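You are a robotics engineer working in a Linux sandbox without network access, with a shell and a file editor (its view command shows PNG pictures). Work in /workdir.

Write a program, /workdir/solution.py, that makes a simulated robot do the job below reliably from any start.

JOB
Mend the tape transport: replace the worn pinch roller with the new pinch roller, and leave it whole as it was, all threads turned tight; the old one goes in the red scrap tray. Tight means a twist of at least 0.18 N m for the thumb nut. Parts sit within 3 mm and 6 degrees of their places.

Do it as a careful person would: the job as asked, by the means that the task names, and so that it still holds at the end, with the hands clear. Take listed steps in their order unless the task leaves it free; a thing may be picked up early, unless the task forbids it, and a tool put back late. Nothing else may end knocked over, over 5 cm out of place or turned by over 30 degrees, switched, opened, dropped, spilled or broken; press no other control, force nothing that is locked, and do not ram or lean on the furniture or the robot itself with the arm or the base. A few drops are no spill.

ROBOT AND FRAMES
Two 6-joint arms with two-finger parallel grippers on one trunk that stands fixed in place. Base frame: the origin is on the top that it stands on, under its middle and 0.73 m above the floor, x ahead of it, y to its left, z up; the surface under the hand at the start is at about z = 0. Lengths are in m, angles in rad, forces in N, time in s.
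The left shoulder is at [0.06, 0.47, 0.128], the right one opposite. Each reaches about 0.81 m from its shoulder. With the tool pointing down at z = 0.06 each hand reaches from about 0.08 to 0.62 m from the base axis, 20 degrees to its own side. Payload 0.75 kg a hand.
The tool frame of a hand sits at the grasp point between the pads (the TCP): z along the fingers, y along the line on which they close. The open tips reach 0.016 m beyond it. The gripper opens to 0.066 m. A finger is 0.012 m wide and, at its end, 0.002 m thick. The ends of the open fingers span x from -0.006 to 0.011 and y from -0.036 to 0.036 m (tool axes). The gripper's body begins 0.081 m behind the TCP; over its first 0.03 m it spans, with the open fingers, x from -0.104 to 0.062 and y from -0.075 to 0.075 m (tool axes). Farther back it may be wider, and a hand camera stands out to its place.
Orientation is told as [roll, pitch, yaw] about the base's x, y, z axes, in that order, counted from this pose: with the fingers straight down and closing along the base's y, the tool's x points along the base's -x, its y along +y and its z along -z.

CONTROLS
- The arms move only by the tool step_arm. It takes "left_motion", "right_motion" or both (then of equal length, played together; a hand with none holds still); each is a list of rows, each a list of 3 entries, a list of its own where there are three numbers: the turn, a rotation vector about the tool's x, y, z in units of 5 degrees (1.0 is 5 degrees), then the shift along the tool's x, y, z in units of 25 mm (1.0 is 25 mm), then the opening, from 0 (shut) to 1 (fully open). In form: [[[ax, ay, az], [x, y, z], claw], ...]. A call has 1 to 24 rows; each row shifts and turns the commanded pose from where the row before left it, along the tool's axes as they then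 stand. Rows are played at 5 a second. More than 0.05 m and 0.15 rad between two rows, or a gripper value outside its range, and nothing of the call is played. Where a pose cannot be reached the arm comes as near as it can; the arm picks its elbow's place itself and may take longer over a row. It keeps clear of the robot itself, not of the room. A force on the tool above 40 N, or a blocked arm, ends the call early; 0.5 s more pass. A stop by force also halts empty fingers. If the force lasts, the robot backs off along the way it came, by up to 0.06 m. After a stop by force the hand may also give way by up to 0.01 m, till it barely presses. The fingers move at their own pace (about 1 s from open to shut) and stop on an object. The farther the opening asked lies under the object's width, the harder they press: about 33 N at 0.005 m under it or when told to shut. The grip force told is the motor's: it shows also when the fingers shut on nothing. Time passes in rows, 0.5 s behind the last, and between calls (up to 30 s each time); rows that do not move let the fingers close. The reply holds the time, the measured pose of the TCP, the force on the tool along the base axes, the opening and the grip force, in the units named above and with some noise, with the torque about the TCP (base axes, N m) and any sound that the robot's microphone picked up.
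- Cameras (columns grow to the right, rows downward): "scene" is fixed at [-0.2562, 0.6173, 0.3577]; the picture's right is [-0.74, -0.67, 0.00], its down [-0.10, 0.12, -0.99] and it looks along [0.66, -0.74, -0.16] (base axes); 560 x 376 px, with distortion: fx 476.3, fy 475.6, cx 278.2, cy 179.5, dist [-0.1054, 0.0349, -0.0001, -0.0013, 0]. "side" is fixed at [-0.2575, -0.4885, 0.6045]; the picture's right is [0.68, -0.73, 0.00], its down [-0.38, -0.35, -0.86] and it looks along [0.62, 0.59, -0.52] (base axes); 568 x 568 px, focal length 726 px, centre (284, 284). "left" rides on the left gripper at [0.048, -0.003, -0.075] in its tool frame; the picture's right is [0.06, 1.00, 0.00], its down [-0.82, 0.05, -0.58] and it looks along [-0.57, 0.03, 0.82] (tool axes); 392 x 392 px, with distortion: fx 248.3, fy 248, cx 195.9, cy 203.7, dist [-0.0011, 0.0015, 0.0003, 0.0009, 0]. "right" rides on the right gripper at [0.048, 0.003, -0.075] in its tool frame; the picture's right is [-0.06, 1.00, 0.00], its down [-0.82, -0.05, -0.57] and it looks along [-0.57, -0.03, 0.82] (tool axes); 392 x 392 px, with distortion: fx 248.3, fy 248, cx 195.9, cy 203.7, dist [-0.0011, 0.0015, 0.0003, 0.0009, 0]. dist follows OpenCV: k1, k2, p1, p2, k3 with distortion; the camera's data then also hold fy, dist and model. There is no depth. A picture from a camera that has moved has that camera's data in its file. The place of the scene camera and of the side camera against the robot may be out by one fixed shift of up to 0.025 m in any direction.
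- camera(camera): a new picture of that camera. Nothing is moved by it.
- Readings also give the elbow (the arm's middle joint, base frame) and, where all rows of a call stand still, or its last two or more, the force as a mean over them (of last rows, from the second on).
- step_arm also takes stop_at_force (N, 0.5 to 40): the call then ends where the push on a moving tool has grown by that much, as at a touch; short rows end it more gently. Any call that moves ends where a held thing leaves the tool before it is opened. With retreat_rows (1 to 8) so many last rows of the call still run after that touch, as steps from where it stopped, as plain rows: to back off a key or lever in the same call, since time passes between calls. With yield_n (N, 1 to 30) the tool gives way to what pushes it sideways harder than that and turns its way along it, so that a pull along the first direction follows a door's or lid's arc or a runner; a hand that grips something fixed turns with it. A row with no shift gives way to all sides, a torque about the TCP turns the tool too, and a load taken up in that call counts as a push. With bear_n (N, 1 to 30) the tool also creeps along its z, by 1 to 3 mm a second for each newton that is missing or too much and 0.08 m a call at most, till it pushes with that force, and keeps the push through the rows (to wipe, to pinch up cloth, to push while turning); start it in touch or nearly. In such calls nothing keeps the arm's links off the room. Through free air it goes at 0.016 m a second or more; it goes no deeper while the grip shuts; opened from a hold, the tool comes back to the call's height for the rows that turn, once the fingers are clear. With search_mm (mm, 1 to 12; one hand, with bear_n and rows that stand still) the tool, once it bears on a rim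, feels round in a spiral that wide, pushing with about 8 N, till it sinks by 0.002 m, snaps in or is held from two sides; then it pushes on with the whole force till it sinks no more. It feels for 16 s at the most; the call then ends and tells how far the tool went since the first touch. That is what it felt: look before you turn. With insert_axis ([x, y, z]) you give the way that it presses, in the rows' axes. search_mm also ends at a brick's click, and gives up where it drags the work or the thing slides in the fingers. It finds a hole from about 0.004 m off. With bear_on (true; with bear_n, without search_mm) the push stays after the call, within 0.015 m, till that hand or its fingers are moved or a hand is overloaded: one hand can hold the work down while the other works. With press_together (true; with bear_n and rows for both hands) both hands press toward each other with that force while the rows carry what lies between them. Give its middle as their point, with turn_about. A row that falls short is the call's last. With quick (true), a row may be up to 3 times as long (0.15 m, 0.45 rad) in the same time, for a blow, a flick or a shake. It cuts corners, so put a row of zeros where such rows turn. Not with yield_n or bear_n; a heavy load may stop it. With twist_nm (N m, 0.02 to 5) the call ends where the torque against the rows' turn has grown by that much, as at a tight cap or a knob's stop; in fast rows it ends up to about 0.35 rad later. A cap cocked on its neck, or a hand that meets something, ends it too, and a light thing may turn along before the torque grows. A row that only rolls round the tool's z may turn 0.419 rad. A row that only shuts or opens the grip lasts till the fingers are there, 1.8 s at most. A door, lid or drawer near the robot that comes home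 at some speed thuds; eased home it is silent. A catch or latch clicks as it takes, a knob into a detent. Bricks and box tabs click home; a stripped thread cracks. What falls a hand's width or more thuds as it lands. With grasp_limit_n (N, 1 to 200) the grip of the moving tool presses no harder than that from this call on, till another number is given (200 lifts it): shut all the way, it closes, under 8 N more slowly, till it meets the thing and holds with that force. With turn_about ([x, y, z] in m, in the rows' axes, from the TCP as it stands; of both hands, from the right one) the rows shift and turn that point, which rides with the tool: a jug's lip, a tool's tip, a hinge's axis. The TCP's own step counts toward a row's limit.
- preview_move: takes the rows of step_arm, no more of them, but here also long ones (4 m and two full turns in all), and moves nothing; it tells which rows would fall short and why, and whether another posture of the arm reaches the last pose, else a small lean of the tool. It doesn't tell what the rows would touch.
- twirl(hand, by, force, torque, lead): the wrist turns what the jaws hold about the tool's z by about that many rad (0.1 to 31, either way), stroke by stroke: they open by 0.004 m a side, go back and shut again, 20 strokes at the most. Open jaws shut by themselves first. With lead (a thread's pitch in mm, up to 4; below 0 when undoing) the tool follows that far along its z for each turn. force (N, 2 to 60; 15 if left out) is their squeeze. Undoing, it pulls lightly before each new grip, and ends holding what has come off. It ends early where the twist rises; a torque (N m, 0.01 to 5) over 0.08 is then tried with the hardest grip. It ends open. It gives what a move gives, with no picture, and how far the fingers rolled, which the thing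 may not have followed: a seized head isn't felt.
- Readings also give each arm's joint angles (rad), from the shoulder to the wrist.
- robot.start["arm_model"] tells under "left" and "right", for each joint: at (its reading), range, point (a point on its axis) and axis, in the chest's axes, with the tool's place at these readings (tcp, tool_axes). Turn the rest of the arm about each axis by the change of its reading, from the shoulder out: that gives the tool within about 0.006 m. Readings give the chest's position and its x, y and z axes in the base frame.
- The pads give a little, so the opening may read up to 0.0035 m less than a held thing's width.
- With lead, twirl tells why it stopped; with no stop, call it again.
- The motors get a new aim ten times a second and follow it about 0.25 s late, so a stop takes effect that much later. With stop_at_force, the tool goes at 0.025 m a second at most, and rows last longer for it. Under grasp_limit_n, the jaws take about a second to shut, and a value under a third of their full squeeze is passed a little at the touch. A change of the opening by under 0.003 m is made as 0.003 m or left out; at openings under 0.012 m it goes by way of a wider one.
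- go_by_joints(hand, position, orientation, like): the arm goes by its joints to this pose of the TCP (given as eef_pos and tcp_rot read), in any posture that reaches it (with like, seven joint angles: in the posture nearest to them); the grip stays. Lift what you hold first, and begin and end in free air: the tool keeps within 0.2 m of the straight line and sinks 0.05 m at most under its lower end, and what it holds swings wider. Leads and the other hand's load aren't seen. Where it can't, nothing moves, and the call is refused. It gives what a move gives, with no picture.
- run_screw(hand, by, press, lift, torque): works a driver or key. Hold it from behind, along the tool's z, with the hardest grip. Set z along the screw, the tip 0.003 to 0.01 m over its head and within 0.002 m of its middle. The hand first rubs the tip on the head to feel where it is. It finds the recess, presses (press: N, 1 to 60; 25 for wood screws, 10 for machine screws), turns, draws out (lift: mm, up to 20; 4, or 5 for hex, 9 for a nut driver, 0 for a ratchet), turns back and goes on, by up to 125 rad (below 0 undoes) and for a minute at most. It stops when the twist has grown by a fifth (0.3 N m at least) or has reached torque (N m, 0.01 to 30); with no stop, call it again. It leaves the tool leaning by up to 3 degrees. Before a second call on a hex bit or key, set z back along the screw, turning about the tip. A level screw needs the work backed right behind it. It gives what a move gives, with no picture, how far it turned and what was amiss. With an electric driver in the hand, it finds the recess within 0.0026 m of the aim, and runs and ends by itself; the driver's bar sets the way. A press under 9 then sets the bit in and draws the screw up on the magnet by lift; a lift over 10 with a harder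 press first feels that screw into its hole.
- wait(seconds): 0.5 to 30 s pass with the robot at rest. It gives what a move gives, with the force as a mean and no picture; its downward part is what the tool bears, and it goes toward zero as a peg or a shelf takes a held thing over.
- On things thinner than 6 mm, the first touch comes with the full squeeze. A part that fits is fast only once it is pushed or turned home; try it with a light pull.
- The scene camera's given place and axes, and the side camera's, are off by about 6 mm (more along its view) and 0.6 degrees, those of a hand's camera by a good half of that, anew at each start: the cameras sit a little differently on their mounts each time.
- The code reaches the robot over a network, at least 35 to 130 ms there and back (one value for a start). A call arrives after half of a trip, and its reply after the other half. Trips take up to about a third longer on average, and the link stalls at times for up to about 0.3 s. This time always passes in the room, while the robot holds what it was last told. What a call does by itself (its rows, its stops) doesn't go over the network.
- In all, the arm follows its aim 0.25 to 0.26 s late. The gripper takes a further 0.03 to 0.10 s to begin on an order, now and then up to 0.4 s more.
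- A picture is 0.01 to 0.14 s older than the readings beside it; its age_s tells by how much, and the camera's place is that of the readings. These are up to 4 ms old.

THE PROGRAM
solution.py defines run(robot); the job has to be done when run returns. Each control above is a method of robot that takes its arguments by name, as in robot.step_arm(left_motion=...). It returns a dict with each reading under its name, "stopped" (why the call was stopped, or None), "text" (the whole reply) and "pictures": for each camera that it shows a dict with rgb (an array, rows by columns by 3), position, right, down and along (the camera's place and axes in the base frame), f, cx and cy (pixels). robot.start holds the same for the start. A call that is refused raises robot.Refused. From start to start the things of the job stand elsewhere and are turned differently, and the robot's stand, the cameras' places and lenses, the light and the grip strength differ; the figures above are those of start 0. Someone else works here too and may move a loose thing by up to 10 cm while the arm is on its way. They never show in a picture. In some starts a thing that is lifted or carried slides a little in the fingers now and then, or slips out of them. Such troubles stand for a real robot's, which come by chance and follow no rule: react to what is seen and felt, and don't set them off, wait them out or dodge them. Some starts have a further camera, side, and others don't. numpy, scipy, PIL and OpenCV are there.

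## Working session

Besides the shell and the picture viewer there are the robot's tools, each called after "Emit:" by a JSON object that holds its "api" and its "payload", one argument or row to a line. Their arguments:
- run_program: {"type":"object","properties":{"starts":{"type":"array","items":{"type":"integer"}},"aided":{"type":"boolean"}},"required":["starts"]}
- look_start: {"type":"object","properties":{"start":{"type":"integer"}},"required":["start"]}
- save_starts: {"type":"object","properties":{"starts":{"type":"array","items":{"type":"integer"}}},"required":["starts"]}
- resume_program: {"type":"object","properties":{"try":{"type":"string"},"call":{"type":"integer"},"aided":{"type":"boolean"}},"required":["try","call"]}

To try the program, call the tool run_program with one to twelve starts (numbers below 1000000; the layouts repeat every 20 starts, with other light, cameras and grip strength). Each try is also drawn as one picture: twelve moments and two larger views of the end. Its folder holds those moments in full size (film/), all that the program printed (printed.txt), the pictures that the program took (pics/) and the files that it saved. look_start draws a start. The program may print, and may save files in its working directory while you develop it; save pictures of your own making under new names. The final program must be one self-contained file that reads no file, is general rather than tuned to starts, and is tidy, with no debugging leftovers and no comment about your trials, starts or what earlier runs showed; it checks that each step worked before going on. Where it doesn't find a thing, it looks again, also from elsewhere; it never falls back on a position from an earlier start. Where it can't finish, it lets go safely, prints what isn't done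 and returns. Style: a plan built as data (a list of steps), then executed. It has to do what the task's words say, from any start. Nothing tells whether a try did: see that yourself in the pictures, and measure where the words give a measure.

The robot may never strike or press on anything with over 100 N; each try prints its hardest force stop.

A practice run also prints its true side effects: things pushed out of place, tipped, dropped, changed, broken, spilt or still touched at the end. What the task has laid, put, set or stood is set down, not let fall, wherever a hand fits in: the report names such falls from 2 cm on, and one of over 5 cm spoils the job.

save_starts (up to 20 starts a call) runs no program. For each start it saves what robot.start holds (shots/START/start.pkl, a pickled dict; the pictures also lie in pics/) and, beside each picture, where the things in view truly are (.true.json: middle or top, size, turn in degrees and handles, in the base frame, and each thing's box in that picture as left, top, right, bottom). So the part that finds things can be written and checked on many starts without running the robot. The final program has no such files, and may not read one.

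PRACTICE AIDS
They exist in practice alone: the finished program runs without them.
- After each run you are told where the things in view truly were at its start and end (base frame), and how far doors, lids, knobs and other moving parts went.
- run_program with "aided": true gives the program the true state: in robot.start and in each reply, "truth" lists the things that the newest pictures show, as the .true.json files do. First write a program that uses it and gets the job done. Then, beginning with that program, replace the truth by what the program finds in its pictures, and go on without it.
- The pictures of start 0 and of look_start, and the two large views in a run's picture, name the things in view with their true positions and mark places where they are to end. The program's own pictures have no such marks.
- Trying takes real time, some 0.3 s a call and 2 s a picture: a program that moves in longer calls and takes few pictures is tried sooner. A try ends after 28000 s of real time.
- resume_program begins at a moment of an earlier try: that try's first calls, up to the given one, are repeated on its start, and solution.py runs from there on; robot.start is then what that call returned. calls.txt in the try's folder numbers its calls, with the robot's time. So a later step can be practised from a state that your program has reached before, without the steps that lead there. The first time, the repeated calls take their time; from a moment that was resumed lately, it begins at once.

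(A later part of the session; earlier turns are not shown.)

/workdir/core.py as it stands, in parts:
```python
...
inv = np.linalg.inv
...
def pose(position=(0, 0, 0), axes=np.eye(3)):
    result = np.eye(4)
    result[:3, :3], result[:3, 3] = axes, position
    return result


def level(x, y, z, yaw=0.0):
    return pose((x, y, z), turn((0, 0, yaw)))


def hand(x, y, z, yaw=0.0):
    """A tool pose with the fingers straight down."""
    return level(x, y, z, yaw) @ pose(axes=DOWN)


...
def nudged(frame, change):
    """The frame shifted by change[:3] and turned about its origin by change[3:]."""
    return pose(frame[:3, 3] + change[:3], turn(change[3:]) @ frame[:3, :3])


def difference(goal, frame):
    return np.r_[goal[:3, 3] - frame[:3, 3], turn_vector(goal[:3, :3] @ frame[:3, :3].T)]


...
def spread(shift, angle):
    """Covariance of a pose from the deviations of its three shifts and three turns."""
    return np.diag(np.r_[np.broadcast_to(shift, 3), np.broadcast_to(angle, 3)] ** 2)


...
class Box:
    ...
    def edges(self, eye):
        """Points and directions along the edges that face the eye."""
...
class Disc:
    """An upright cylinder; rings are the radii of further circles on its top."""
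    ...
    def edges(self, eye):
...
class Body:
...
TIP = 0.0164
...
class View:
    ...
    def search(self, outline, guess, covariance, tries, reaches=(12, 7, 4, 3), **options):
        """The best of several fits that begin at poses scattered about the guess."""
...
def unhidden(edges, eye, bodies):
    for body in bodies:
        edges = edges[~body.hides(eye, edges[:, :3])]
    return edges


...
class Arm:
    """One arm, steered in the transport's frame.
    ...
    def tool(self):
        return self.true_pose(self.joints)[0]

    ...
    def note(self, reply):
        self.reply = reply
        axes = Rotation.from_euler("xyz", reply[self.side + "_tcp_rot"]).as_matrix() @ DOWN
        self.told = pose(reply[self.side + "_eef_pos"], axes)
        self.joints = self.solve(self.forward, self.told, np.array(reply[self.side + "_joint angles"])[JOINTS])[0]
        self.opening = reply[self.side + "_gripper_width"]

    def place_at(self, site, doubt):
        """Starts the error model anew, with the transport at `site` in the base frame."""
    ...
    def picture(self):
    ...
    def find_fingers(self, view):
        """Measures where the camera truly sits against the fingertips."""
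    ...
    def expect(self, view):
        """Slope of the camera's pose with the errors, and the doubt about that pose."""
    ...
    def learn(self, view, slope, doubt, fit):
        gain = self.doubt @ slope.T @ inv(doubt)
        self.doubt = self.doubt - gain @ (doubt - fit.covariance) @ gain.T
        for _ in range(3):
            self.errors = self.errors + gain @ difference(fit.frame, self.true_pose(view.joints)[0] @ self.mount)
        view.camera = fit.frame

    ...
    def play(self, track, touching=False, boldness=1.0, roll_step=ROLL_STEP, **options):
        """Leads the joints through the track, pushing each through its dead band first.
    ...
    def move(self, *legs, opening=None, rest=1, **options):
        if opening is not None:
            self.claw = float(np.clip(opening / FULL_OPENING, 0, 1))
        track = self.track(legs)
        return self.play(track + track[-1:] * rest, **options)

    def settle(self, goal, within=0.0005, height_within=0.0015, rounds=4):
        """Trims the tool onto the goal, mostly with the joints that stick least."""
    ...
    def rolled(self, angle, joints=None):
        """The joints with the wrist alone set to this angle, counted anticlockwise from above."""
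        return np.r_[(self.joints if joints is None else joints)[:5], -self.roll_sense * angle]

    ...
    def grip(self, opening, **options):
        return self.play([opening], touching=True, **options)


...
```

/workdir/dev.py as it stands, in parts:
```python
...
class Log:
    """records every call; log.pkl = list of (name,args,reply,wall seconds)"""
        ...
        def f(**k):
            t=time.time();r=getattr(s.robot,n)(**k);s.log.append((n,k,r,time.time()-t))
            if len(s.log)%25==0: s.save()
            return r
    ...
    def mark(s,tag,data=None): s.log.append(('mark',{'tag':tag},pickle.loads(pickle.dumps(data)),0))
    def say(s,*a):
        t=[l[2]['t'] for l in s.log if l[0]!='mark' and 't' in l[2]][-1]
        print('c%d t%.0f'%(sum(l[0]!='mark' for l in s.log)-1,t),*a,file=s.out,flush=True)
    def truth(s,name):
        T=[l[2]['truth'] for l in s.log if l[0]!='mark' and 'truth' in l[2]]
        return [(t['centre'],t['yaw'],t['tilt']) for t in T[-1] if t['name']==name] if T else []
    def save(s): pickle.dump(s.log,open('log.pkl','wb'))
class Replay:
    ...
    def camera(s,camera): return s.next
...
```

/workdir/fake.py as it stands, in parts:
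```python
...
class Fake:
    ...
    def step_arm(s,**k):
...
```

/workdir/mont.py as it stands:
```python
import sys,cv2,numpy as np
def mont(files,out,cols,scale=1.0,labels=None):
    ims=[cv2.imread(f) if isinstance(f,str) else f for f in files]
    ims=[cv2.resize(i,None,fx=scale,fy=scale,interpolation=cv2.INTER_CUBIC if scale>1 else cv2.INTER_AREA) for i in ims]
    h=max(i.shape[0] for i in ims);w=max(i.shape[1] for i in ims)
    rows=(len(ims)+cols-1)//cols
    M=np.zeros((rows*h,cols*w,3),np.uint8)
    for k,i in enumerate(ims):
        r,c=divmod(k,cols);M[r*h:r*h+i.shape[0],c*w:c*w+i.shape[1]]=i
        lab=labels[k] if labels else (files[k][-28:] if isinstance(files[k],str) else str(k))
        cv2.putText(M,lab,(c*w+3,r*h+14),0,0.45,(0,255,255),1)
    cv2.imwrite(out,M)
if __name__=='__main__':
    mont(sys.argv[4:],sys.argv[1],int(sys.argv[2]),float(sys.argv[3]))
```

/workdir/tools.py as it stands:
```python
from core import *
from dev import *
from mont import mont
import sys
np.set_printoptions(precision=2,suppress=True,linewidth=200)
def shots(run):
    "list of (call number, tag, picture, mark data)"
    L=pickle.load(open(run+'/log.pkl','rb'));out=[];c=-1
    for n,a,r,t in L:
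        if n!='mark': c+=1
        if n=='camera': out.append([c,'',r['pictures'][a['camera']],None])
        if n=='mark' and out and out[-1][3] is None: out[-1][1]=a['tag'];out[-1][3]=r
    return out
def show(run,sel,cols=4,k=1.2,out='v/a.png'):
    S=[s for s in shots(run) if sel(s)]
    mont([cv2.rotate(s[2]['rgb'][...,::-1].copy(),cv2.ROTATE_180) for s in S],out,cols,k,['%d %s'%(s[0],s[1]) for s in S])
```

View /workdir/v/a.png

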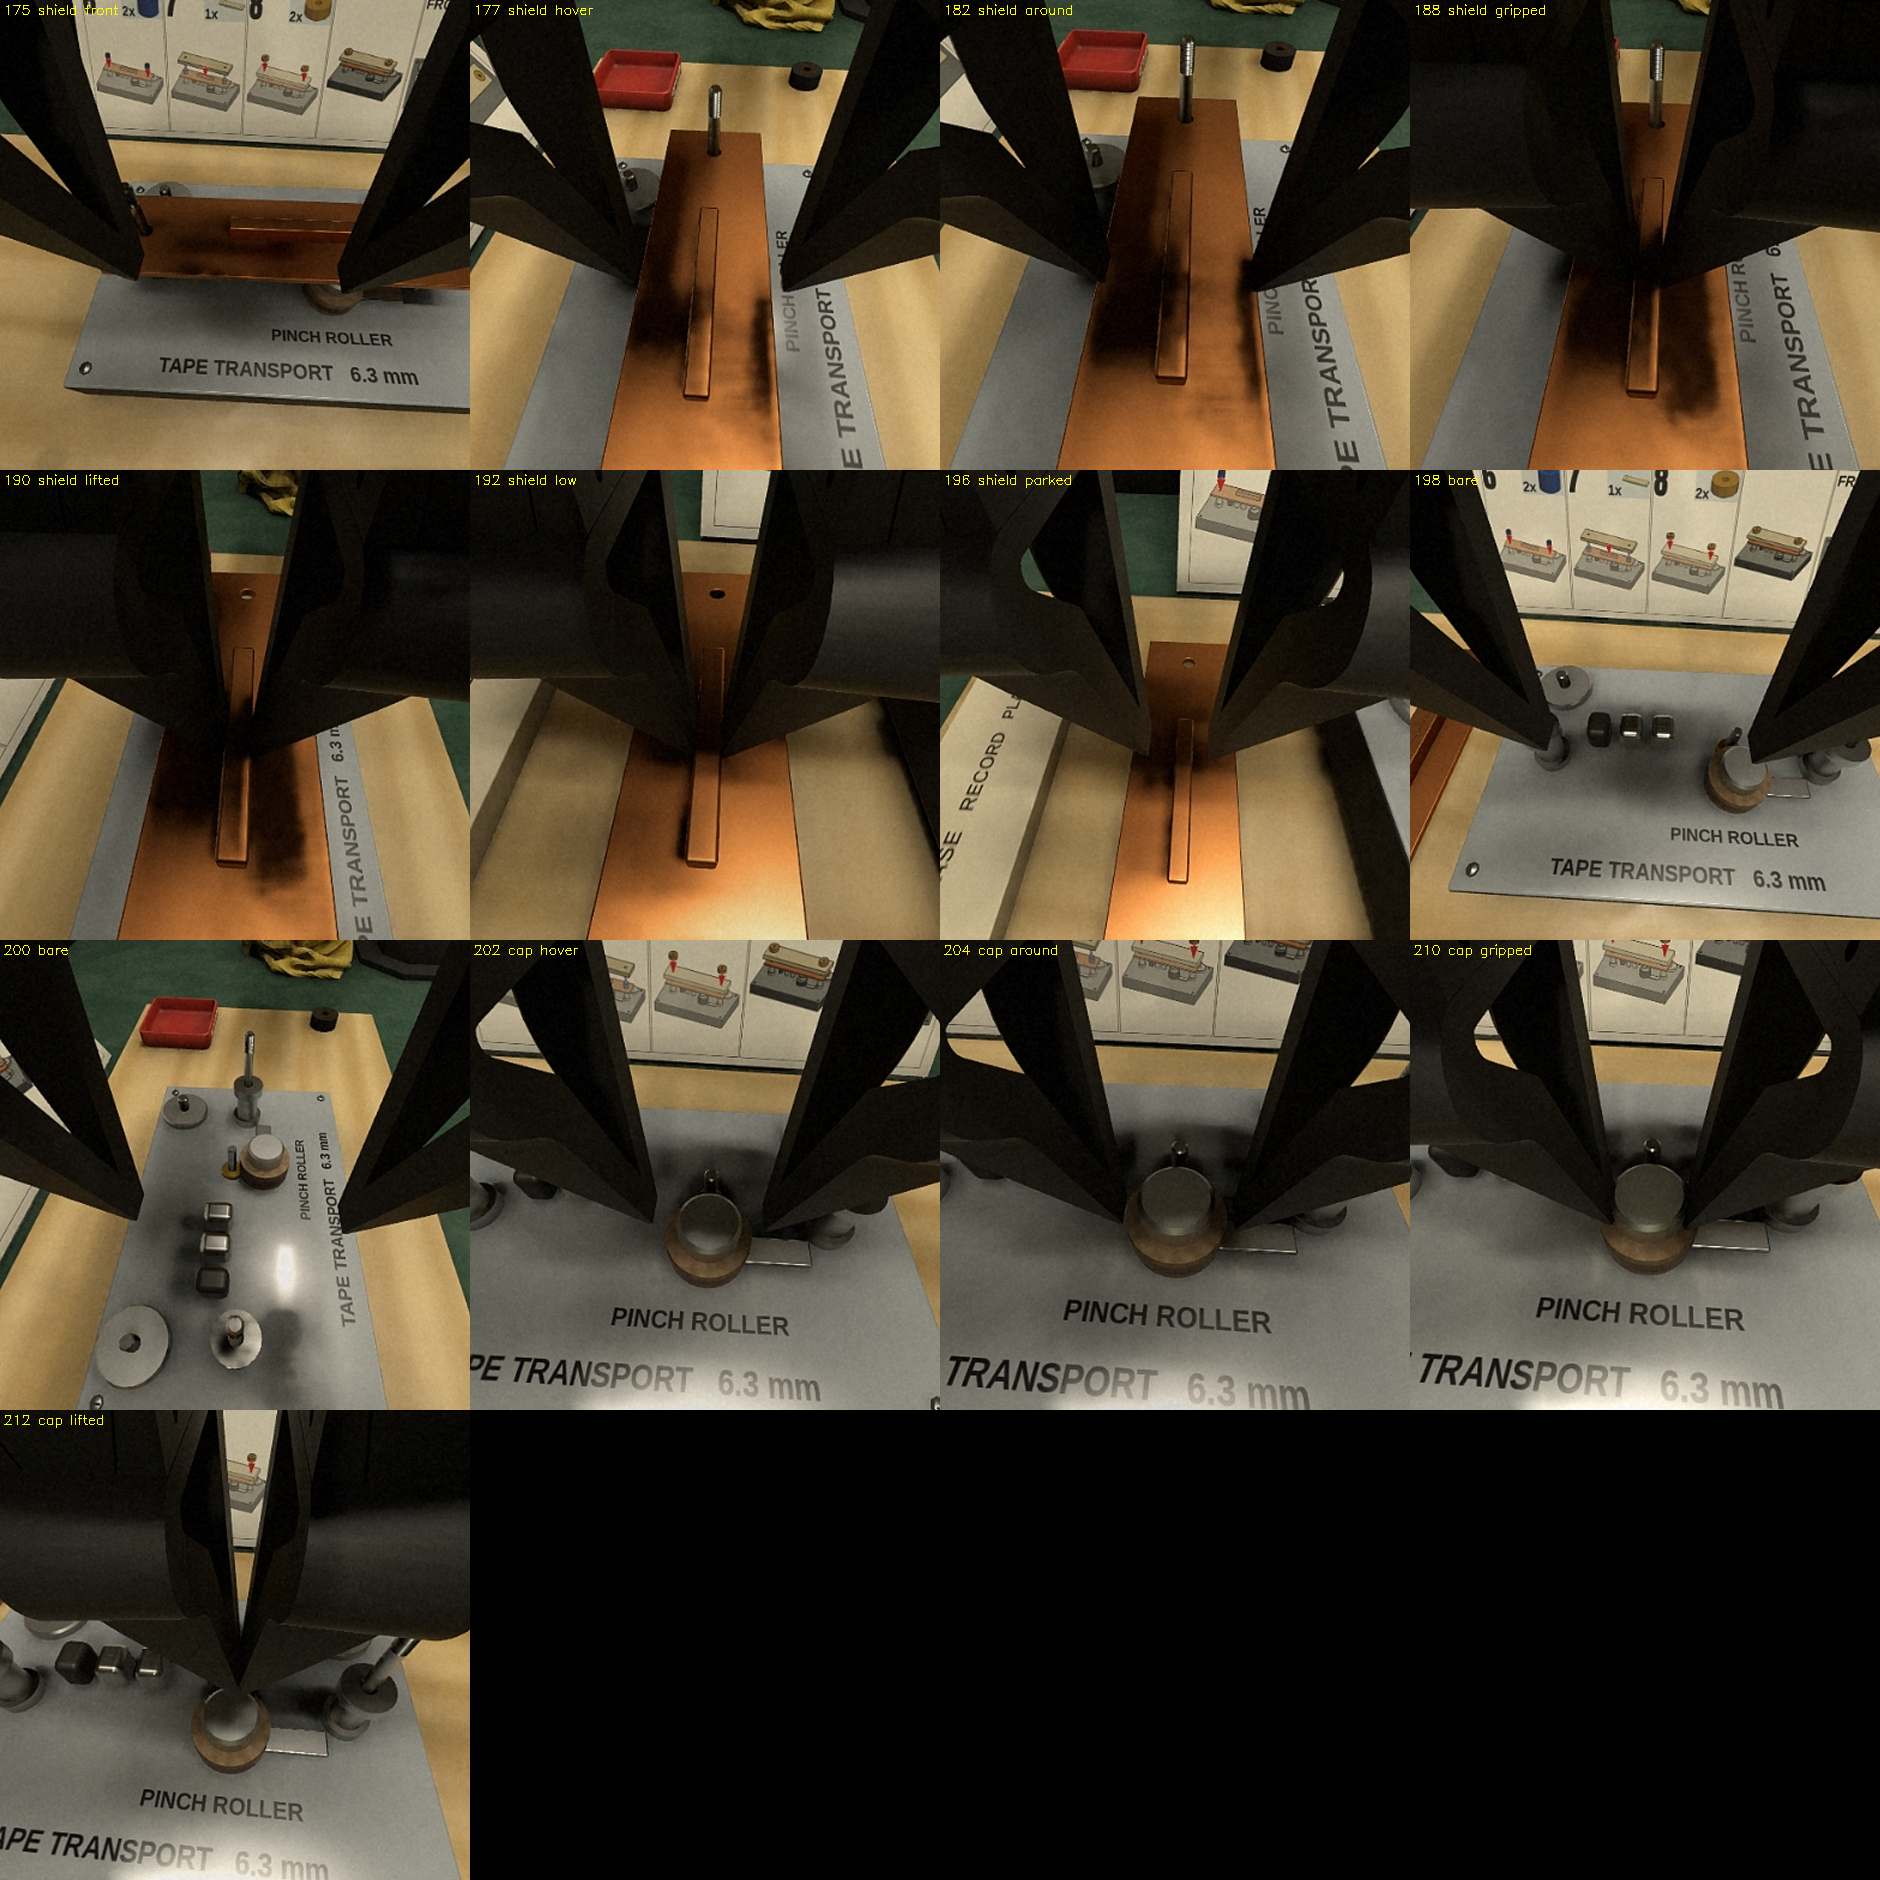

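```bash
cd /workdir && python3 - <<'E'
from tools import *
for s in (0,2,3,5,6,8):
    L=[l for l in pickle.load(open('runs/006_start%d/log.pkl'%s,'rb')) if l[0]!='mark']
    print(s,'max grip',max(l[2].get('left_grip_force',0) for l in L),max(l[2].get('right_grip_force',0) for l in L),'wall',sum(l[3] for l in L))
    if s==0:
        for c in (209,211): print(c,L[c][1],L[c][2]['text'])
E
for s in 2 3 8; do echo == $s; cut -c1-210 runs/006_start$s/log.txt | grep -v "look " | grep  "stroke\|pull\|lift\|over\|grip" | head -32; done; ls runs/002_start0/pics
```

```text
0 max grip 33.5 0.2 wall 1597.8909134864807
209 {'left_motion': [[[0, 0, 0], [0, 0, 0], 0.0]]} t: 323.4
left_eef_pos: [0.3236, 0.0706, 0.083]
left_tcp_rot: [0.016, 0.047, 0.012]
left_contact_force: [7.5, -10.4, 0.2]
left_mean force: [7.11, -10.33, -0.99]
left_torque: [0.37, 0.16, -0.04]
left_gripper_width: 0.023
left_grip_force: 32.6
left_joint angles: [0.974, 0.503, 0.0, 1.335, 0.033, 1.342, 0.976]
left_elbow: [0.1711, 0.3069, 0.362]
right_eef_pos: [0.2836, -0.1715, 0.2039]
right_tcp_rot: [0.01, -0.002, 0.0]
right_contact_force: [0.3, 0.3, -0.5]
right_mean force: [-0.01, 0.16, 0.19]
right_torque: [-0.01, 0.0, 0.02]
right_gripper_width: 0.0659
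right_grip_force: 0.0
right_joint angles: [0.925, 0.04, 0.0, 1.604, 0.005, 1.489, 0.925]
right_elbow: [0.103, -0.4132, 0.4249]
left joints allow a turn about the tool's z of: [4.014, -2.094]
chest position: [-0.0001, 0.0001, 0.1279]
chest axes: [[1.0, 0.0, 0.0], [0.0, 1.0, 0.0], [0.0, 0.0, 1.0]]
211 {'left_motion': [[[-1.2534481832308833e-05, -1.3025977557286883e-08, -0.015669612655594876], [-9.298736891594217e-07, 7.19699031037635e-06, 7.378442301586574e-10], 0.0], [[0.06879203987660606, -0.045202551269785035, 0.003910455980387901], [-0.02451973497712867, -0.0452398167889706, -0.2341167870773614], 0.0], [[0.00041853853362976026, 0.0006715203431633427, 0.002314770921081388], [0.008443394928827619, 0.0079726893440496, -0.23445607370867927], 0.0], [[0.00037707725743293355, 0.0006249735850505818, 0.0025242409017866606], [0.00891143960910501, 0.008217071121199293, -0.23444722073428015], 0.0], [[0.0003395415499801316, 0.0005781707407694571, 0.0027217933818767777], [0.009116815939367306, 0.008116506989351846, -0.23440914460861162], 0.0], [[0.00030080118278787225, 0.000528952278241332, 0.0029030496066444977], [0.009299614877824602, 0.008030542404710017, -0.23437067384045274], 0.0], [[0.00026081281749464107, 0.00047732281825175256, 0.003069322996454136], [0.009461738512406281, 0.007958033737197612, -0.23433172343357622], 0.0], [[8.972521236375727e-05, 0.00017496798026338158, 0.0012812558357124548], [0.004013184764539712, 0.0034076218577500095, -0.09372887875247593], 0.0], [[2.5054874574333582e-05, 4.377460107864018e-05, 0.0003289779157773492], [0.0008100469825156331, 0.0005494761429586381, -0.02341962012729626], 0.0], [[-1.128186815179055e-17, -1.7548864444009883e-17, -1.0516631824297072e-18], [-2.220446049250313e-15, -5.551115123125783e-16, 0.0], 0.0]]} t: 326.1
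left_eef_pos: [0.323, 0.0699, 0.1179]
left_tcp_rot: [0.009, 0.045, 0.007]
left_contact_force: [2.5, -2.6, 2.2]
left_torque: [0.24, 0.28, -0.02]
left_gripper_width: 0.0
left_grip_force: 26.0
left_joint angles: [0.976, 0.471, 0.0, 1.269, 0.033, 1.433, 0.977]
left_elbow: [0.1659, 0.313, 0.3679]
right_eef_pos: [0.2836, -0.1715, 0.2039]
right_tcp_rot: [0.01, -0.002, 0.0]
right_contact_force: [-0.5, -0.7, 0.3]
right_torque: [-0.01, -0.02, 0.0]
right_gripper_width: 0.0659
right_grip_force: 0.0
right_joint angles: [0.925, 0.04, 0.0, 1.604, 0.005, 1.489, 0.925]
right_elbow: [0.103, -0.4132, 0.4249]
left joints allow a turn about the tool's z of: [4.014, -2.094]
chest position: [-0.0001, 0.0001, 0.1279]
chest axes: [[1.0, 0.0, 0.0], [0.0, 1.0, 0.0], [0.0, 0.0, 1.0]]
stopped in row 8 (left hand): the held thing left the tool; the commanded pose is now the measured one
2 max grip 33.5 33.0 wall 1376.6775841712952
3 max grip 24.9 0.2 wall 474.3272051811218
5 max grip 31.9 0.2 wall 1757.4884099960327
6 max grip 32.7 0.2 wall 735.7984132766724
8 max grip 30.7 0.2 wall 1030.2848823070526
== 2
c7 t11 over miss [-1.2  0.1 -0.9  1.7  3.6  1.8] None 0.04
c8 t11 hover miss [-0.7  0.1 -0.6] -> [-0.7  0.1 -0.6  0.7  3.2  2.9]
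c15 t19 stroke 0 0.57 z0 -2.2 xy [ 0.9 -0.1] [-2.5 -0.7] rise 1.0 0.0268 ([-4.3, 3.5, -19.2], -0.03, None) 22
c21 t29 stroke 1 1.49 z0 -1.1 xy [-0.   0.3] [-2.2 -0.1] rise 1.4 0.0268 ([1.1, -2.7, -5.0], -0.03, None) 29
c28 t40 stroke 2 2.41 z0 -0.5 xy [ 0.  -0.3] [-2.3 -0.8] rise 1.2 0.0268 ([0.7, -1.8, -11.7], 0.02, None) 28
c30 t48 stroke 3 3.32 z0 0.4 xy [-0.8 -0.1] [-3.3 -0.8] rise 1.3 0.0265 ([-7.5, 7.9, -17.6], -0.02, None) 29
c32 t56 stroke 4 4.24 z0 -0.8 xy [0.5 0.1] [-1.2 -1.2] rise 2.3 0.0255 ([-4.1, 3.5, -20.0], -0.06, None) 29
c34 t65 stroke 5 5.16 z0 1.7 xy [-1.  -0.1] [ 0.9 -1.5] rise 3.6 0.0242 ([0.9, -2.4, -12.5], -0.07, None) 32
c36 t67 pull 5.915464269085402 ([-0.1, 0.4, -0.8], -0.02, 'stopped in row 4 (left hand): the held thing left the tool; the commanded pose is now the measured one')
c37 t69 lift 0.0211 [ 0.3 -0.4 -3.9  5.4  5.4  0.9] ([0.3, 0.4, -6.7], -0.02, None)
c40 t75 over miss [-1.1 -0.2 -0.  -0.4 -1.4  4.3] None 0.0211
c46 t83 over miss [ 0.3  0.3  2.8 -8.3 -6.1  2.1] None 0.033
c49 t88 over miss [-0.  -0.4 -8.4 -6.8  3.   0.3] None 0.04
c54 t91 hover miss [-0.7 -0.1 -7.3] -> [-0.4 -0.3 -1.3 -1.4 -8.5  2.1]
c61 t99 stroke 0 0.36 z0 -2.6 xy [ 0.3 -0.1] [1.6 0.5] rise 0.5 0.0268 ([0.3, -2.6, -7.9], -0.02, None) 20
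c69 t110 stroke 1 1.28 z0 0.7 xy [-0.7 -0.7] [-0.4 -0.9] rise 1.1 0.0268 ([0.7, 0.7, -0.7], -0.01, None) 34
c76 t121 stroke 2 2.2 z0 1.5 xy [-0.2  0.3] [ 0.2 -0.1] rise 1.6 0.0268 ([3.5, 5.8, 0.8], -0.05, None) 35
c78 t130 stroke 3 3.12 z0 -3.2 xy [ 0.4 -0.6] [-2.3 -0.8] rise 2.1 0.0268 ([-7.3, -13.1, -13.3], 0.0, None) 40
c80 t138 stroke 4 4.03 z0 -1.4 xy [0.2 0.4] [-0.   0.2] rise 2.6 0.0263 ([-6.6, -7.8, -17.0], -0.03, None) 35
c82 t146 stroke 5 4.95 z0 0.6 xy [0.3 0.5] [ 1.  -1.1] rise 2.4 0.0263 ([-1.9, -2.8, -12.0], -0.02, None) 33
c85 t155 stroke 6 5.87 z0 1.1 xy [-0.5  0.1] [ 1.3 -0.8] rise 1.9 0.026 ([-1.6, -4.0, -10.8], 0.01, None) 32
c92 t166 stroke 7 6.79 z0 0.2 xy [-0.6 -0.5] [ 0.1 -0.2] rise 6.6 0.026 ([-0.8, 0.1, -4.4], -0.01, None) 20
c94 t168 pull 3.7095593181153963 ([-7.9, -11.6, -8.3], 0.04, None)
c95 t169 lift 0.026 [-0.3 -0.2  0.7 -2.7  3.  -0.3] ([-12.3, -18.2, -8.4], -0.02, None)
c98 t178 over miss [-1.6 -0.5 -3.1 -4.4 -2.3  7.9] None 0.026
c104 t186 over miss [ 1.2  0.  -3.6 -8.3 10.  -8.4] None 0.0382
c105 t190 over miss [-0.4 -0.2 -4.7 -0.1  1.6 -0.4] None 0.066
c107 t191 hover miss [-1.7  3.2 -5.5] -> [ -0.2   0.3  -3.1 -15.4  -5.2   4.7]
c112 t196 grip 0.0551 [-0.2 -0.7 -0.6  3.7  0.6 -1.6]
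c114 t198 lift 0.0551 [  1.3  -5.7  22.1 -30.4 -18.5  -8.8] ([4.6, -5.5, 5.5], 0.2, 'stopped in row 7 (left hand): the force on the tool passed its limit at 40 N (the readings are from after the stop); the comm
c116 t199 over miss [  14.7  277.2  -95.9   -9.3  -62.8 1555.7] stopped in row 4 (left hand): the force on the tool passed its limit at 40 N (the readings are from after the stop); the commanded pose is now the
c122 t210 over miss [ 15.6  14.4   8.8   5.3 -30.9 141.2] None 0.0632
== 3
c7 t10 over miss [-1.1 -1.  -0.3 -2.  -2.  -1. ] None 0.0401
c9 t12 hover miss [-1.1 -1.  -0.3] -> [ 0.  -0.2 -0.1 -4.  -4.  -1. ]
c16 t20 stroke 0 0.58 z0 13.2 xy [-0.6  0.2] [1.2 0.5] rise -0.6 0.0197 ([-5.3, 5.4, 1.4], -0.05, None) 23
c24 t28 stroke 1 0.59 z0 13.0 xy [8.  2.6] [7.2 2.9] rise 7.1 0.0194 ([2.9, -2.8, -4.8], -0.03, None) 6
c26 t29 pull 7.299779943007817 ([0.5, -1.5, -7.4], -0.01, None)
c27 t30 lift 0.0194 [ 0.7 -0.6 -2.5  0.  -0.   0. ] ([0.6, -0.9, -7.2], 0.03, None)
c30 t37 over miss [-0.5  1.1  1.7  7.  -0.   4. ] None 0.0194
c36 t47 over miss [ -2.7  -2.1  -2.4  -2.   -0.  -13. ] None 0.0394
c41 t50 hover miss [-2.7 -2.1 -2.4] -> [ -1.2  -1.5  -0.1  -7.    5.  -11. ]
c48 t60 stroke 0 0.54 z0 15.6 xy [0.7 0.8] [2.  8.9] rise -1.5 0.0197 ([-6.2, 17.5, 18.4], -0.39, None) 25
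c56 t68 stroke 1 0.66 z0 15.5 xy [4.  4.1] [3.7 3.8] rise 5.5 0.0197 ([-0.8, 1.9, -0.7], -0.04, None) 7
c58 t69 pull 6.500069861613111 ([-7.1, 13.3, -7.2], 0.02, None)
c59 t71 lift 0.0197 [-0.  -0.8 -4.2  7.4  6.5 -2.1] ([-8.1, 14.5, -8.2], -0.02, None)
c62 t77 over miss [-0.2 -0.2 -0.5  5.   2.   0. ] None 0.0197
c68 t87 over miss [ 1.4  0.9 -0.  -7.   2.   1.2] None 0.0656
c73 t90 hover miss [ 1.4  0.9 -0. ] -> [ 0.9  1.   0.7 -3.  -4.   1.2]
c80 t97 grip 0.0592 [  2.8   1.3 -16.5  25.   -2.1   5.2]
c82 t99 lift 0.0 [ 2.9 -0.7 -2.3 -2.  -4.   4.1] ([0.9, -0.6, -7.0], 0.01, None)
c83 t99 TROUBLE lost cover
== 8
c7 t10 over miss [ 1.7  0.6 -0.6 -1.2 -3.   0. ] None 0.0401
c9 t11 hover miss [ 1.9  0.8 -0.4] -> [ 0.5  0.   0.5 -1.7 -2.4 -0.3]
c15 t18 stroke 0 0.59 z0 -0.7 xy [ 0.3 -0.2] [-1.2 -0.7] rise 1.3 0.0269 ([2.0, -1.1, -15.4], -0.07, None) 22
c21 t29 stroke 1 1.51 z0 -0.3 xy [-0.2 -0.3] [-0.8 -0.8] rise 1.8 0.0269 ([-3.8, 1.6, -11.6], -0.09, None) 28
c27 t39 stroke 2 2.42 z0 0.3 xy [-0.1 -0.2] [-1.6 -0.2] rise 2.5 0.0269 ([-3.5, 1.7, -12.5], -0.06, None) 28
c29 t47 stroke 3 3.34 z0 0.5 xy [0.1 0.1] [-1.9 -0.7] rise 2.2 0.0269 ([-6.6, 4.4, -18.9], -0.04, None) 28
c31 t56 stroke 4 4.26 z0 0.6 xy [ 0.8 -0.4] [-1.  -2.5] rise 1.3 0.0266 ([-3.2, 1.2, -20.8], -0.04, None) 27
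c33 t64 stroke 5 5.18 z0 1.9 xy [ 0.1 -0.3] [-2.  -1.5] rise 2.1 0.0264 ([-1.6, -1.5, -14.5], 0.01, None) 28
c36 t73 stroke 6 6.09 z0 -1.1 xy [ 0.5 -0.7] [-1.1 -2.1] rise 3.9 0.0262 ([2.0, -2.9, -5.5], -0.03, None) 28
c38 t74 pull 4.330068621776261 ([0.3, -1.4, -7.8], -0.01, None)
c39 t76 lift 0.0262 [-0.2  0.5  0.4  1.   2.9 13.5] ([0.7, -1.1, -8.9], 0.02, None)
c42 t82 over miss [ 1.5 -0.7 -0.9 -1.1 -8.6 -3.2] None 0.0262
c48 t92 over miss [-0.5 -1.1  2.2 -9.1 -8.7  1.6] None 0.0384
c50 t93 hover miss [-1.1  1.   1.6] -> [ -0.7   0.5   3.4 -15.6  -7.9   4.7]
c56 t99 stroke 0 0.54 z0 -0.6 xy [-0.3  0. ] [-1.3 -1.6] rise 1.6 0.0269 ([6.7, -11.0, -7.6], -0.01, None) 25
c64 t111 stroke 1 1.46 z0 0.1 xy [ 0.9 -1.4] [ 1.2 -2.5] rise 2.7 0.0262 ([-2.0, 1.0, -12.5], -0.03, None) 44
c72 t123 stroke 2 2.38 z0 0.9 xy [-0.2  1. ] [-2.3  0.5] rise 2.1 0.0264 ([-1.4, -2.1, -9.6], -0.05, None) 44
c79 t135 stroke 3 3.3 z0 -1.3 xy [ 0.9 -1.2] [-0.2 -1.9] rise 1.5 0.0264 ([2.9, -5.1, -10.8], -0.05, None) 35
c81 t144 stroke 4 4.22 z0 -4.5 xy [0.3 1.1] [-1.4  1. ] rise 2.7 0.0264 ([-1.5, 0.8, -15.1], -0.06, None) 36
c83 t152 stroke 5 5.14 z0 -0.3 xy [-0.1  0.7] [-0.9  1.4] rise 3.6 0.0264 ([-4.5, 5.0, -15.8], -0.07, None) 34
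c85 t153 pull 2.0820947587109337 ([-9.8, 14.0, -21.2], 0.04, None)
c87 t162 stroke 6 6.06 z0 0.2 xy [ 0.3 -0.3] [-1.   0.1] rise 4.6 0.0264 ([-5.5, 5.6, -16.6], -0.07, None) 40
c89 t163 pull 3.0786031479496936 ([-10.7, 16.3, -22.6], 0.06, None)
c90 t165 lift 0.0264 [  0.1  -3.7   4.9 -18.8  -6.4   5.9] ([-10.8, 19.1, -24.8], 0.03, None)
c92 t169 over miss [  -2.3   22.6 -106.4  105.4   26.2   -3.4] stopped in row 19 (left hand): the force on the tool passed its limit at 43 N (the readings are from after the stop); the commanded pose is now the
c98 t180 over miss [-0.1 -1.9 -3.6 -5.1  0.7 -2.2] None 0.0655
c100 t180 hover miss [-0.1 -1.9 -3.6] -> [ 0.1 -0.7 -0.1 -6.   0.7 -0.4]
c107 t187 grip 0.0 [ 0.3  0.7  2.6  3.8  0.4 -3.9]
c108 t187 TROUBLE empty cover
000_left.json
000_left.png
000_right.json
000_right.png
000_scene.json
000_scene.png
000_side.json
000_side.png
022_left.json
022_left.png
024_left.json
024_left.png
027_left.json
027_left.png
030_left.json
030_left.png
033_left.json
033_left.png
035_left.json
035_left.png
039_left.json
039_left.png
041_left.json
041_left.png
044_left.json
044_left.png
047_left.json
047_left.png
050_left.json
050_left.png
```

```bash
cd /workdir && head -12 runs/006_start3/log.txt | cut -c1-200; python3 - <<'E'
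from tools import *
S=[s for s in shots('runs/006_start3') if s[0]<20][:7]
ims=[cv2.rotate(s[2]['rgb'][...,::-1].copy(),cv2.ROTATE_180) for s in S];lab=['%d %s'%(s[0],s[1]) for s in S]
for f in('022','024','027','030','033'): ims.append(cv2.rotate(cv2.imread('runs/002_start0/pics/%s_left.png'%f),cv2.ROTATE_180));lab.append(f)
mont(ims,'v/a.png',4,1.1,lab)
E
```

```text
c2 t2 look first [-1.6 10.6  2.2] 0.89 94
c4 t5 look first [-7.4 -0.1  1.7] 0.35 229
c6 t9 look second [-10.    4.4   7.7] 0.28 521
c7 t10 over miss [-1.1 -1.  -0.3 -2.  -2.  -1. ] None 0.0401
c8 t10 look nutL hover [ 0.7  1.  12.2] 0.26 415
c9 t12 hover miss [-1.1 -1.  -0.3] -> [ 0.  -0.2 -0.1 -4.  -4.  -1. ]
c11 t13 look nutL around [-6.2  3.5  9.1] 0.26 427
c15 t17 around miss [  0.7  -0.5 -13.4] -> [  0.6  -0.2 -13.2  12.1  18.    7.9]
c16 t20 stroke 0 0.58 z0 13.2 xy [-0.6  0.2] [1.2 0.5] rise -0.6 0.0197 ([-5.3, 5.4, 1.4], -0.05, None) 23
c17 t20 look nutL stroke [0.6 0.1 4.2] 0.19 140
c17 t20 [([0.335, 0.172, 0.118], -90.0, 0), ([0.335, 0.008, 0.118], -90.0, 0)]
c18 t22 back 14 2.8
```

View /workdir/v/a.png

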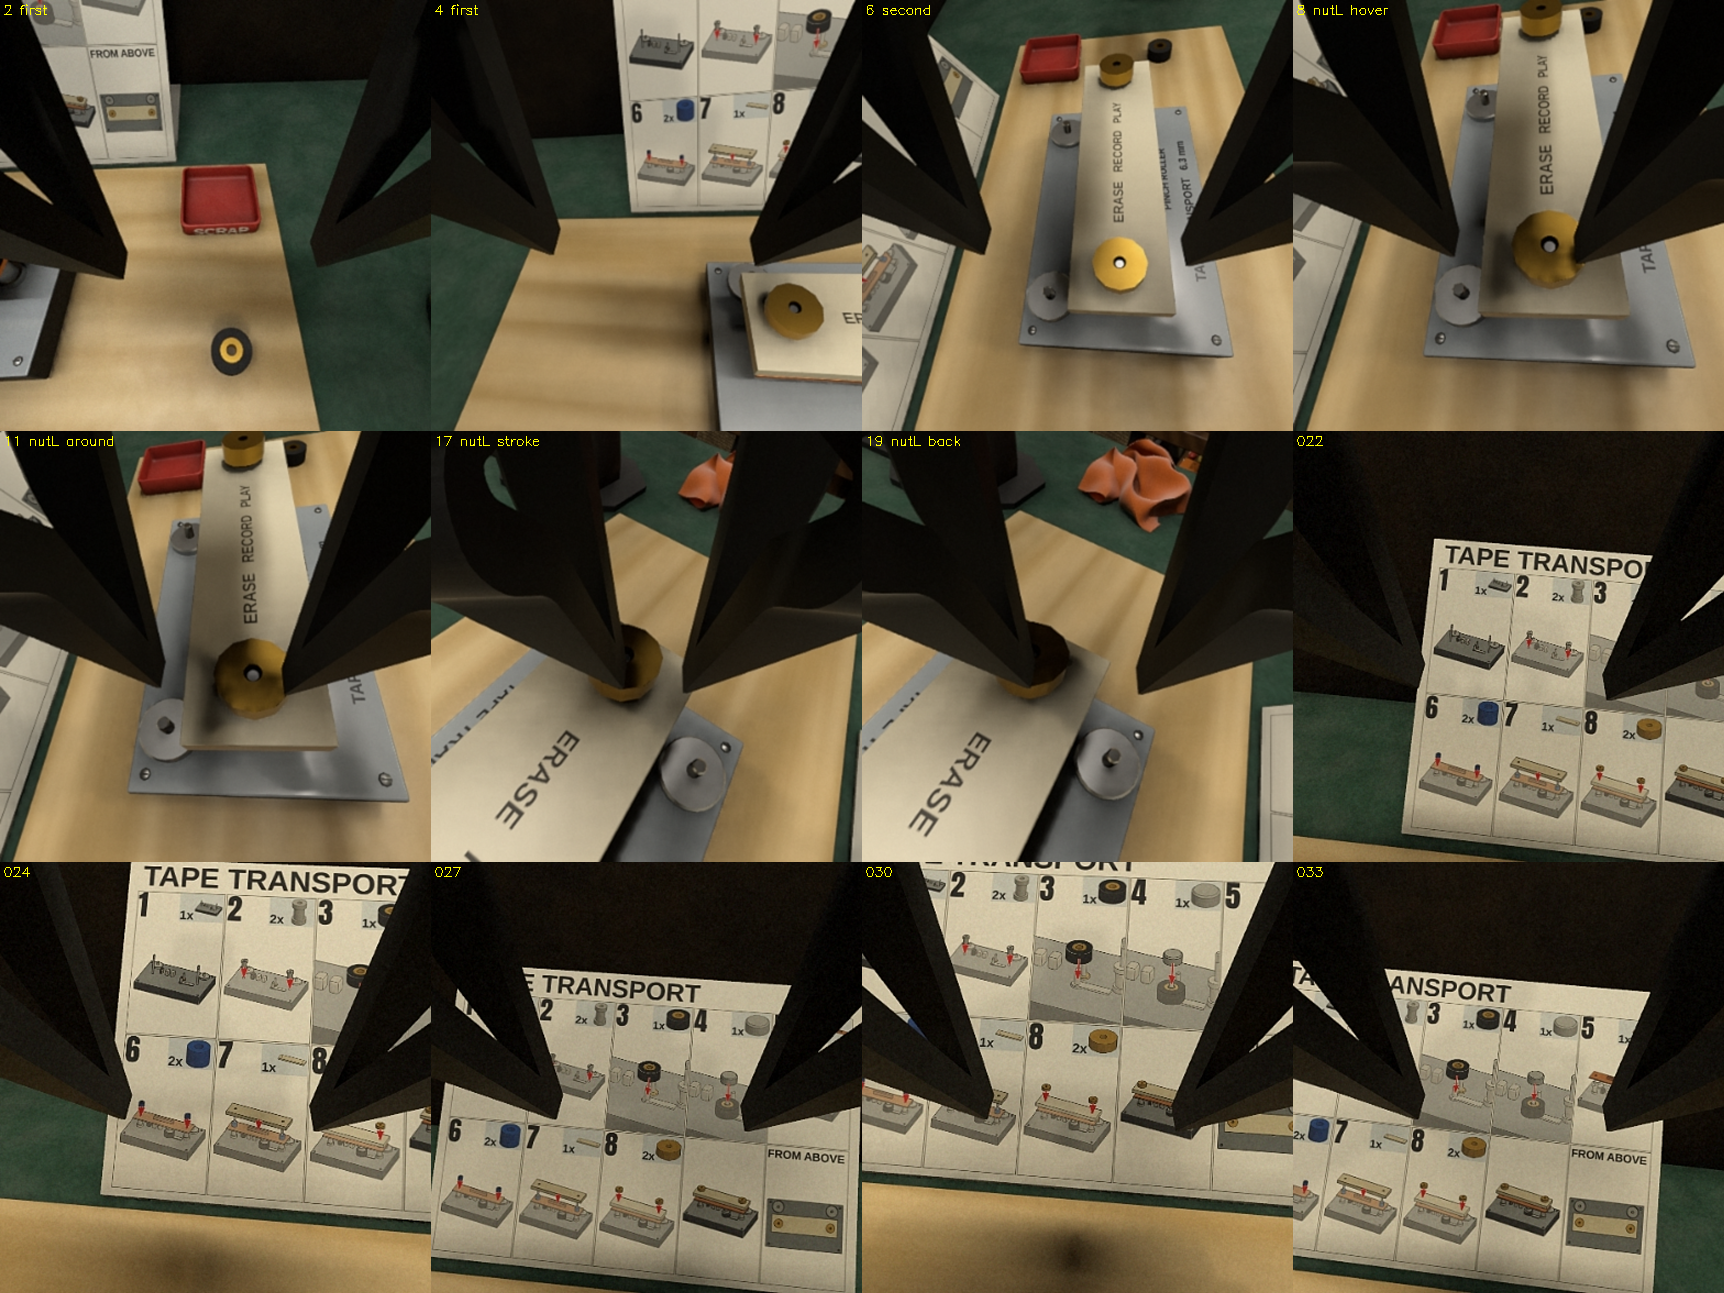

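```bash
cd /workdir
cp solution.py exp006.py; sed -n 195,203p runs/006_start0/calls.txt | cut -c1-150; cat > solution.py <<'E'
import sys,os; sys.path.insert(0,'/workdir')
from core import *
from dev import *
np.set_printoptions(precision=1,suppress=True,linewidth=200)
def run(robot):
    robot=Log(robot)
    robot.start={**pickle.load(open('/workdir/shots/0/start.pkl','rb')),**robot.start};robot.log[0]=('start',{},robot.start,0)
    try: go(robot)
    except Trouble as e: robot.say('TROUBLE',e);print(e)
    finally: robot.save()
def go(R):
    A={h:Arm(R,h) for h in('left','right')};L,Rr=A['left'],A['right']
    for a in A.values(): a.place_at(level(.3305,.093,.035),spread((.005,.005,.002),(.004,.004,.02)))
    P={'cap':Body('roller cap',[Disc(0,0,.012,0,.011)],level(-.014,-.028,.065)),
       'worn':Body('worn pinch roller',[Disc(0,0,.017,0,.016)],level(-.014,-.028,.048))}
    F=[Body('deck',[Box(0,0,.15,.24,.009,.045,.006)]+[Disc(0,y,.011,.077,.081) for y in(.082,-.082)]+[Disc(0,y,.0025,.081,.122) for y in(.082,-.082)])]
    moved=set();held={}
    def look(a,tag,tries=1):
        v=a.picture()
        if tries>1: a.find_fingers(v)
        B=F+list(P.values());D=F+[P[k] for k in P if k not in moved]
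        out=lambda C:np.vstack([unhidden(b.edges(C[:3,3]),C[:3,3],[o for o in B if o is not b]) for b in D])
        sl,d=a.expect(v);f=v.search(out,v.camera,d,tries,moves_camera=True);e=difference(f.frame@inv(a.mount),v.camera@inv(a.mount))
        if f.support>.6 and len(f.hits)>30 and not moved: a.learn(v,sl,d,f)
        R.mark(tag,dict(camera=v.camera,mount=a.mount,opening=a.opening,side=a.side,tool=a.tool))
        R.say('look',tag,e[:3]*1e3,round(f.support,2),len(f.hits),R.truth('roller cap'),R.truth('tape transport'))
    force=lambda a:(a.reply[a.side+'_contact_force'],a.reply.get(a.side+'_mean force'),a.reply[a.side+'_torque'][2],a.opening,[l for l in a.reply['text'].split('\n') if not l.startswith(('left','right','chest','t:'))])
    up=lambda f,d:nudged(f,np.array([0,0,d,0,0,0]))
    look(L,'first',40);L.move((hand(-.04,0,.16),.1));look(L,'second',5)
    g=hand(-.014,-.028,.0665+TIP)@pose((-.003,0,0))
    L.move((up(g,.018),.1),opening=.04);look(L,'hover');L.settle(up(g,.018));L.move((g,.03));look(L,'around');L.settle(g,height_within=.0007)
    L.grip(0);moved.add('cap');R.say('grip',difference(g,L.tool)*1e3,force(L));look(L,'gripped');t0=L.tool
    def pull(n,tag):
        t=L.tool;L.move((up(t,.001),.02),touching=True);z0=L.tool[2,3]
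        for i in range(n):
            L.note(R.step_arm(left_motion=[[[0,0,0],[0,0,-.12],0]]+[[[0,0,0],[0,0,0],0]]*2));R.say(tag,3*(i+1),difference(L.tool,t0)*1e3,force(L));look(L,tag)
            if L.reply['stopped'] or R.truth('roller cap')[0][0][2]>.078: return R.truth('tape transport')[0][2]==0 and L.opening>.01
            if R.truth('tape transport')[0][2]>=2: break
        L.note(R.step_arm(left_motion=[[[0,0,0],[0,0,.12],0]]*(i+1)));look(L,'down')
    if pull(14,'pull'):
        L.strain=np.zeros(6);L.move((up(t0,.03),.03));look(L,'off');return
    for d in(.3,.5,.8,-1.6,-.8):
        w=L.wrist;L.play([L.rolled(w+d)],touching=True,roll_step=.05,twist_nm=.25);R.say('twist',d,L.wrist-w,force(L));look(L,'twist')
E
```

```text
195 304.8 s step_arm
196 304.9 s camera
197 308.6 s step_arm
198 308.6 s camera
199 312.3 s step_arm
200 312.4 s camera
201 317.1 s step_arm
202 317.2 s camera
203 319.0 s step_arm
```

Emit:
{"api": "resume_program", "payload": {
  "try": "006_start0",
  "call": 199,
  "aided": true
}}

```text
start 0: the program ran to its end; ended at 372 s after 55 calls; force stops 0; side effects: none; picture: runs/007_start0/film.png
truly, at the start (base frame, m): tape guide middle [0.335, 0.172, 0.063], turned -90.0 degrees; tape guide middle [0.335, 0.008, 0.063], turned -90.0 degrees; new pinch roller middle [0.246, -0.205, 0.017], turned -21.0 degrees; roller cap middle [0.321, 0.062, 0.07], turned -90.0 degrees; head shield middle [0.335, 0.09, 0.088], turned -90.0 degrees; cover spacer middle [0.335, 0.172, 0.092], turned -90.0 degrees; head cover middle [0.335, 0.09, 0.105], turned -90.0 degrees; thumb nut middle [0.335, 0.172, 0.118], turned -90.0 degrees; thumb nut middle [0.335, 0.008, 0.118], turned -90.0 degrees; worn pinch roller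 middle [0.321, 0.062, 0.056], turned -90.0 degrees; scrap top [0.43, -0.175, 0.013], turned -90.0 degrees; tape transport middle [0.335, 0.09, 0.066], turned -90.0 degrees; tape transport work board middle [0.335, 0.09, 0.005], turned -90.0 degrees; red scrap tray middle [0.43, -0.175, 0.02], turned -90.0 degrees; tape transport leaflet middle [0.605, 0.09, 0.133], turned -90.0 degrees
truly, at the end (base frame, m): tape guide middle [0.329, 0.174, 0.063], turned -88.0 degrees; tape guide middle [0.334, 0.01, 0.063], turned -88.0 degrees; new pinch roller middle [0.246, -0.205, 0.017], turned -21.0 degrees; roller cap middle [0.319, 0.064, 0.07], turned -88.0 degrees; head shield middle [0.343, 0.285, 0.017], turned 1.0 degrees; cover spacer middle [0.202, 0.269, 0.016], turned -88.0 degrees; cover spacer middle [0.205, 0.215, 0.016], turned -89.0 degrees; head cover middle [0.342, 0.376, 0.015], turned 1.0 degrees; thumb nut middle [0.202, 0.38, 0.016], turned 135.0 degrees; thumb nut middle [0.204, 0.324, 0.016], turned 163.0 degrees; worn pinch roller middle [0.319, 0.064, 0.056], turned -88.0 degrees; scrap top [0.43, -0.175, 0.013], turned -90.0 degrees; tape transport middle [0.332, 0.092, 0.066], turned -88.0 degrees; tape transport work board middle [0.335, 0.09, 0.005], turned -90.0 degrees; red scrap tray middle [0.43, -0.175, 0.02], turned -90.0 degrees; tape transport leaflet middle [0.605, 0.09, 0.133], turned -90.0 degrees
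```

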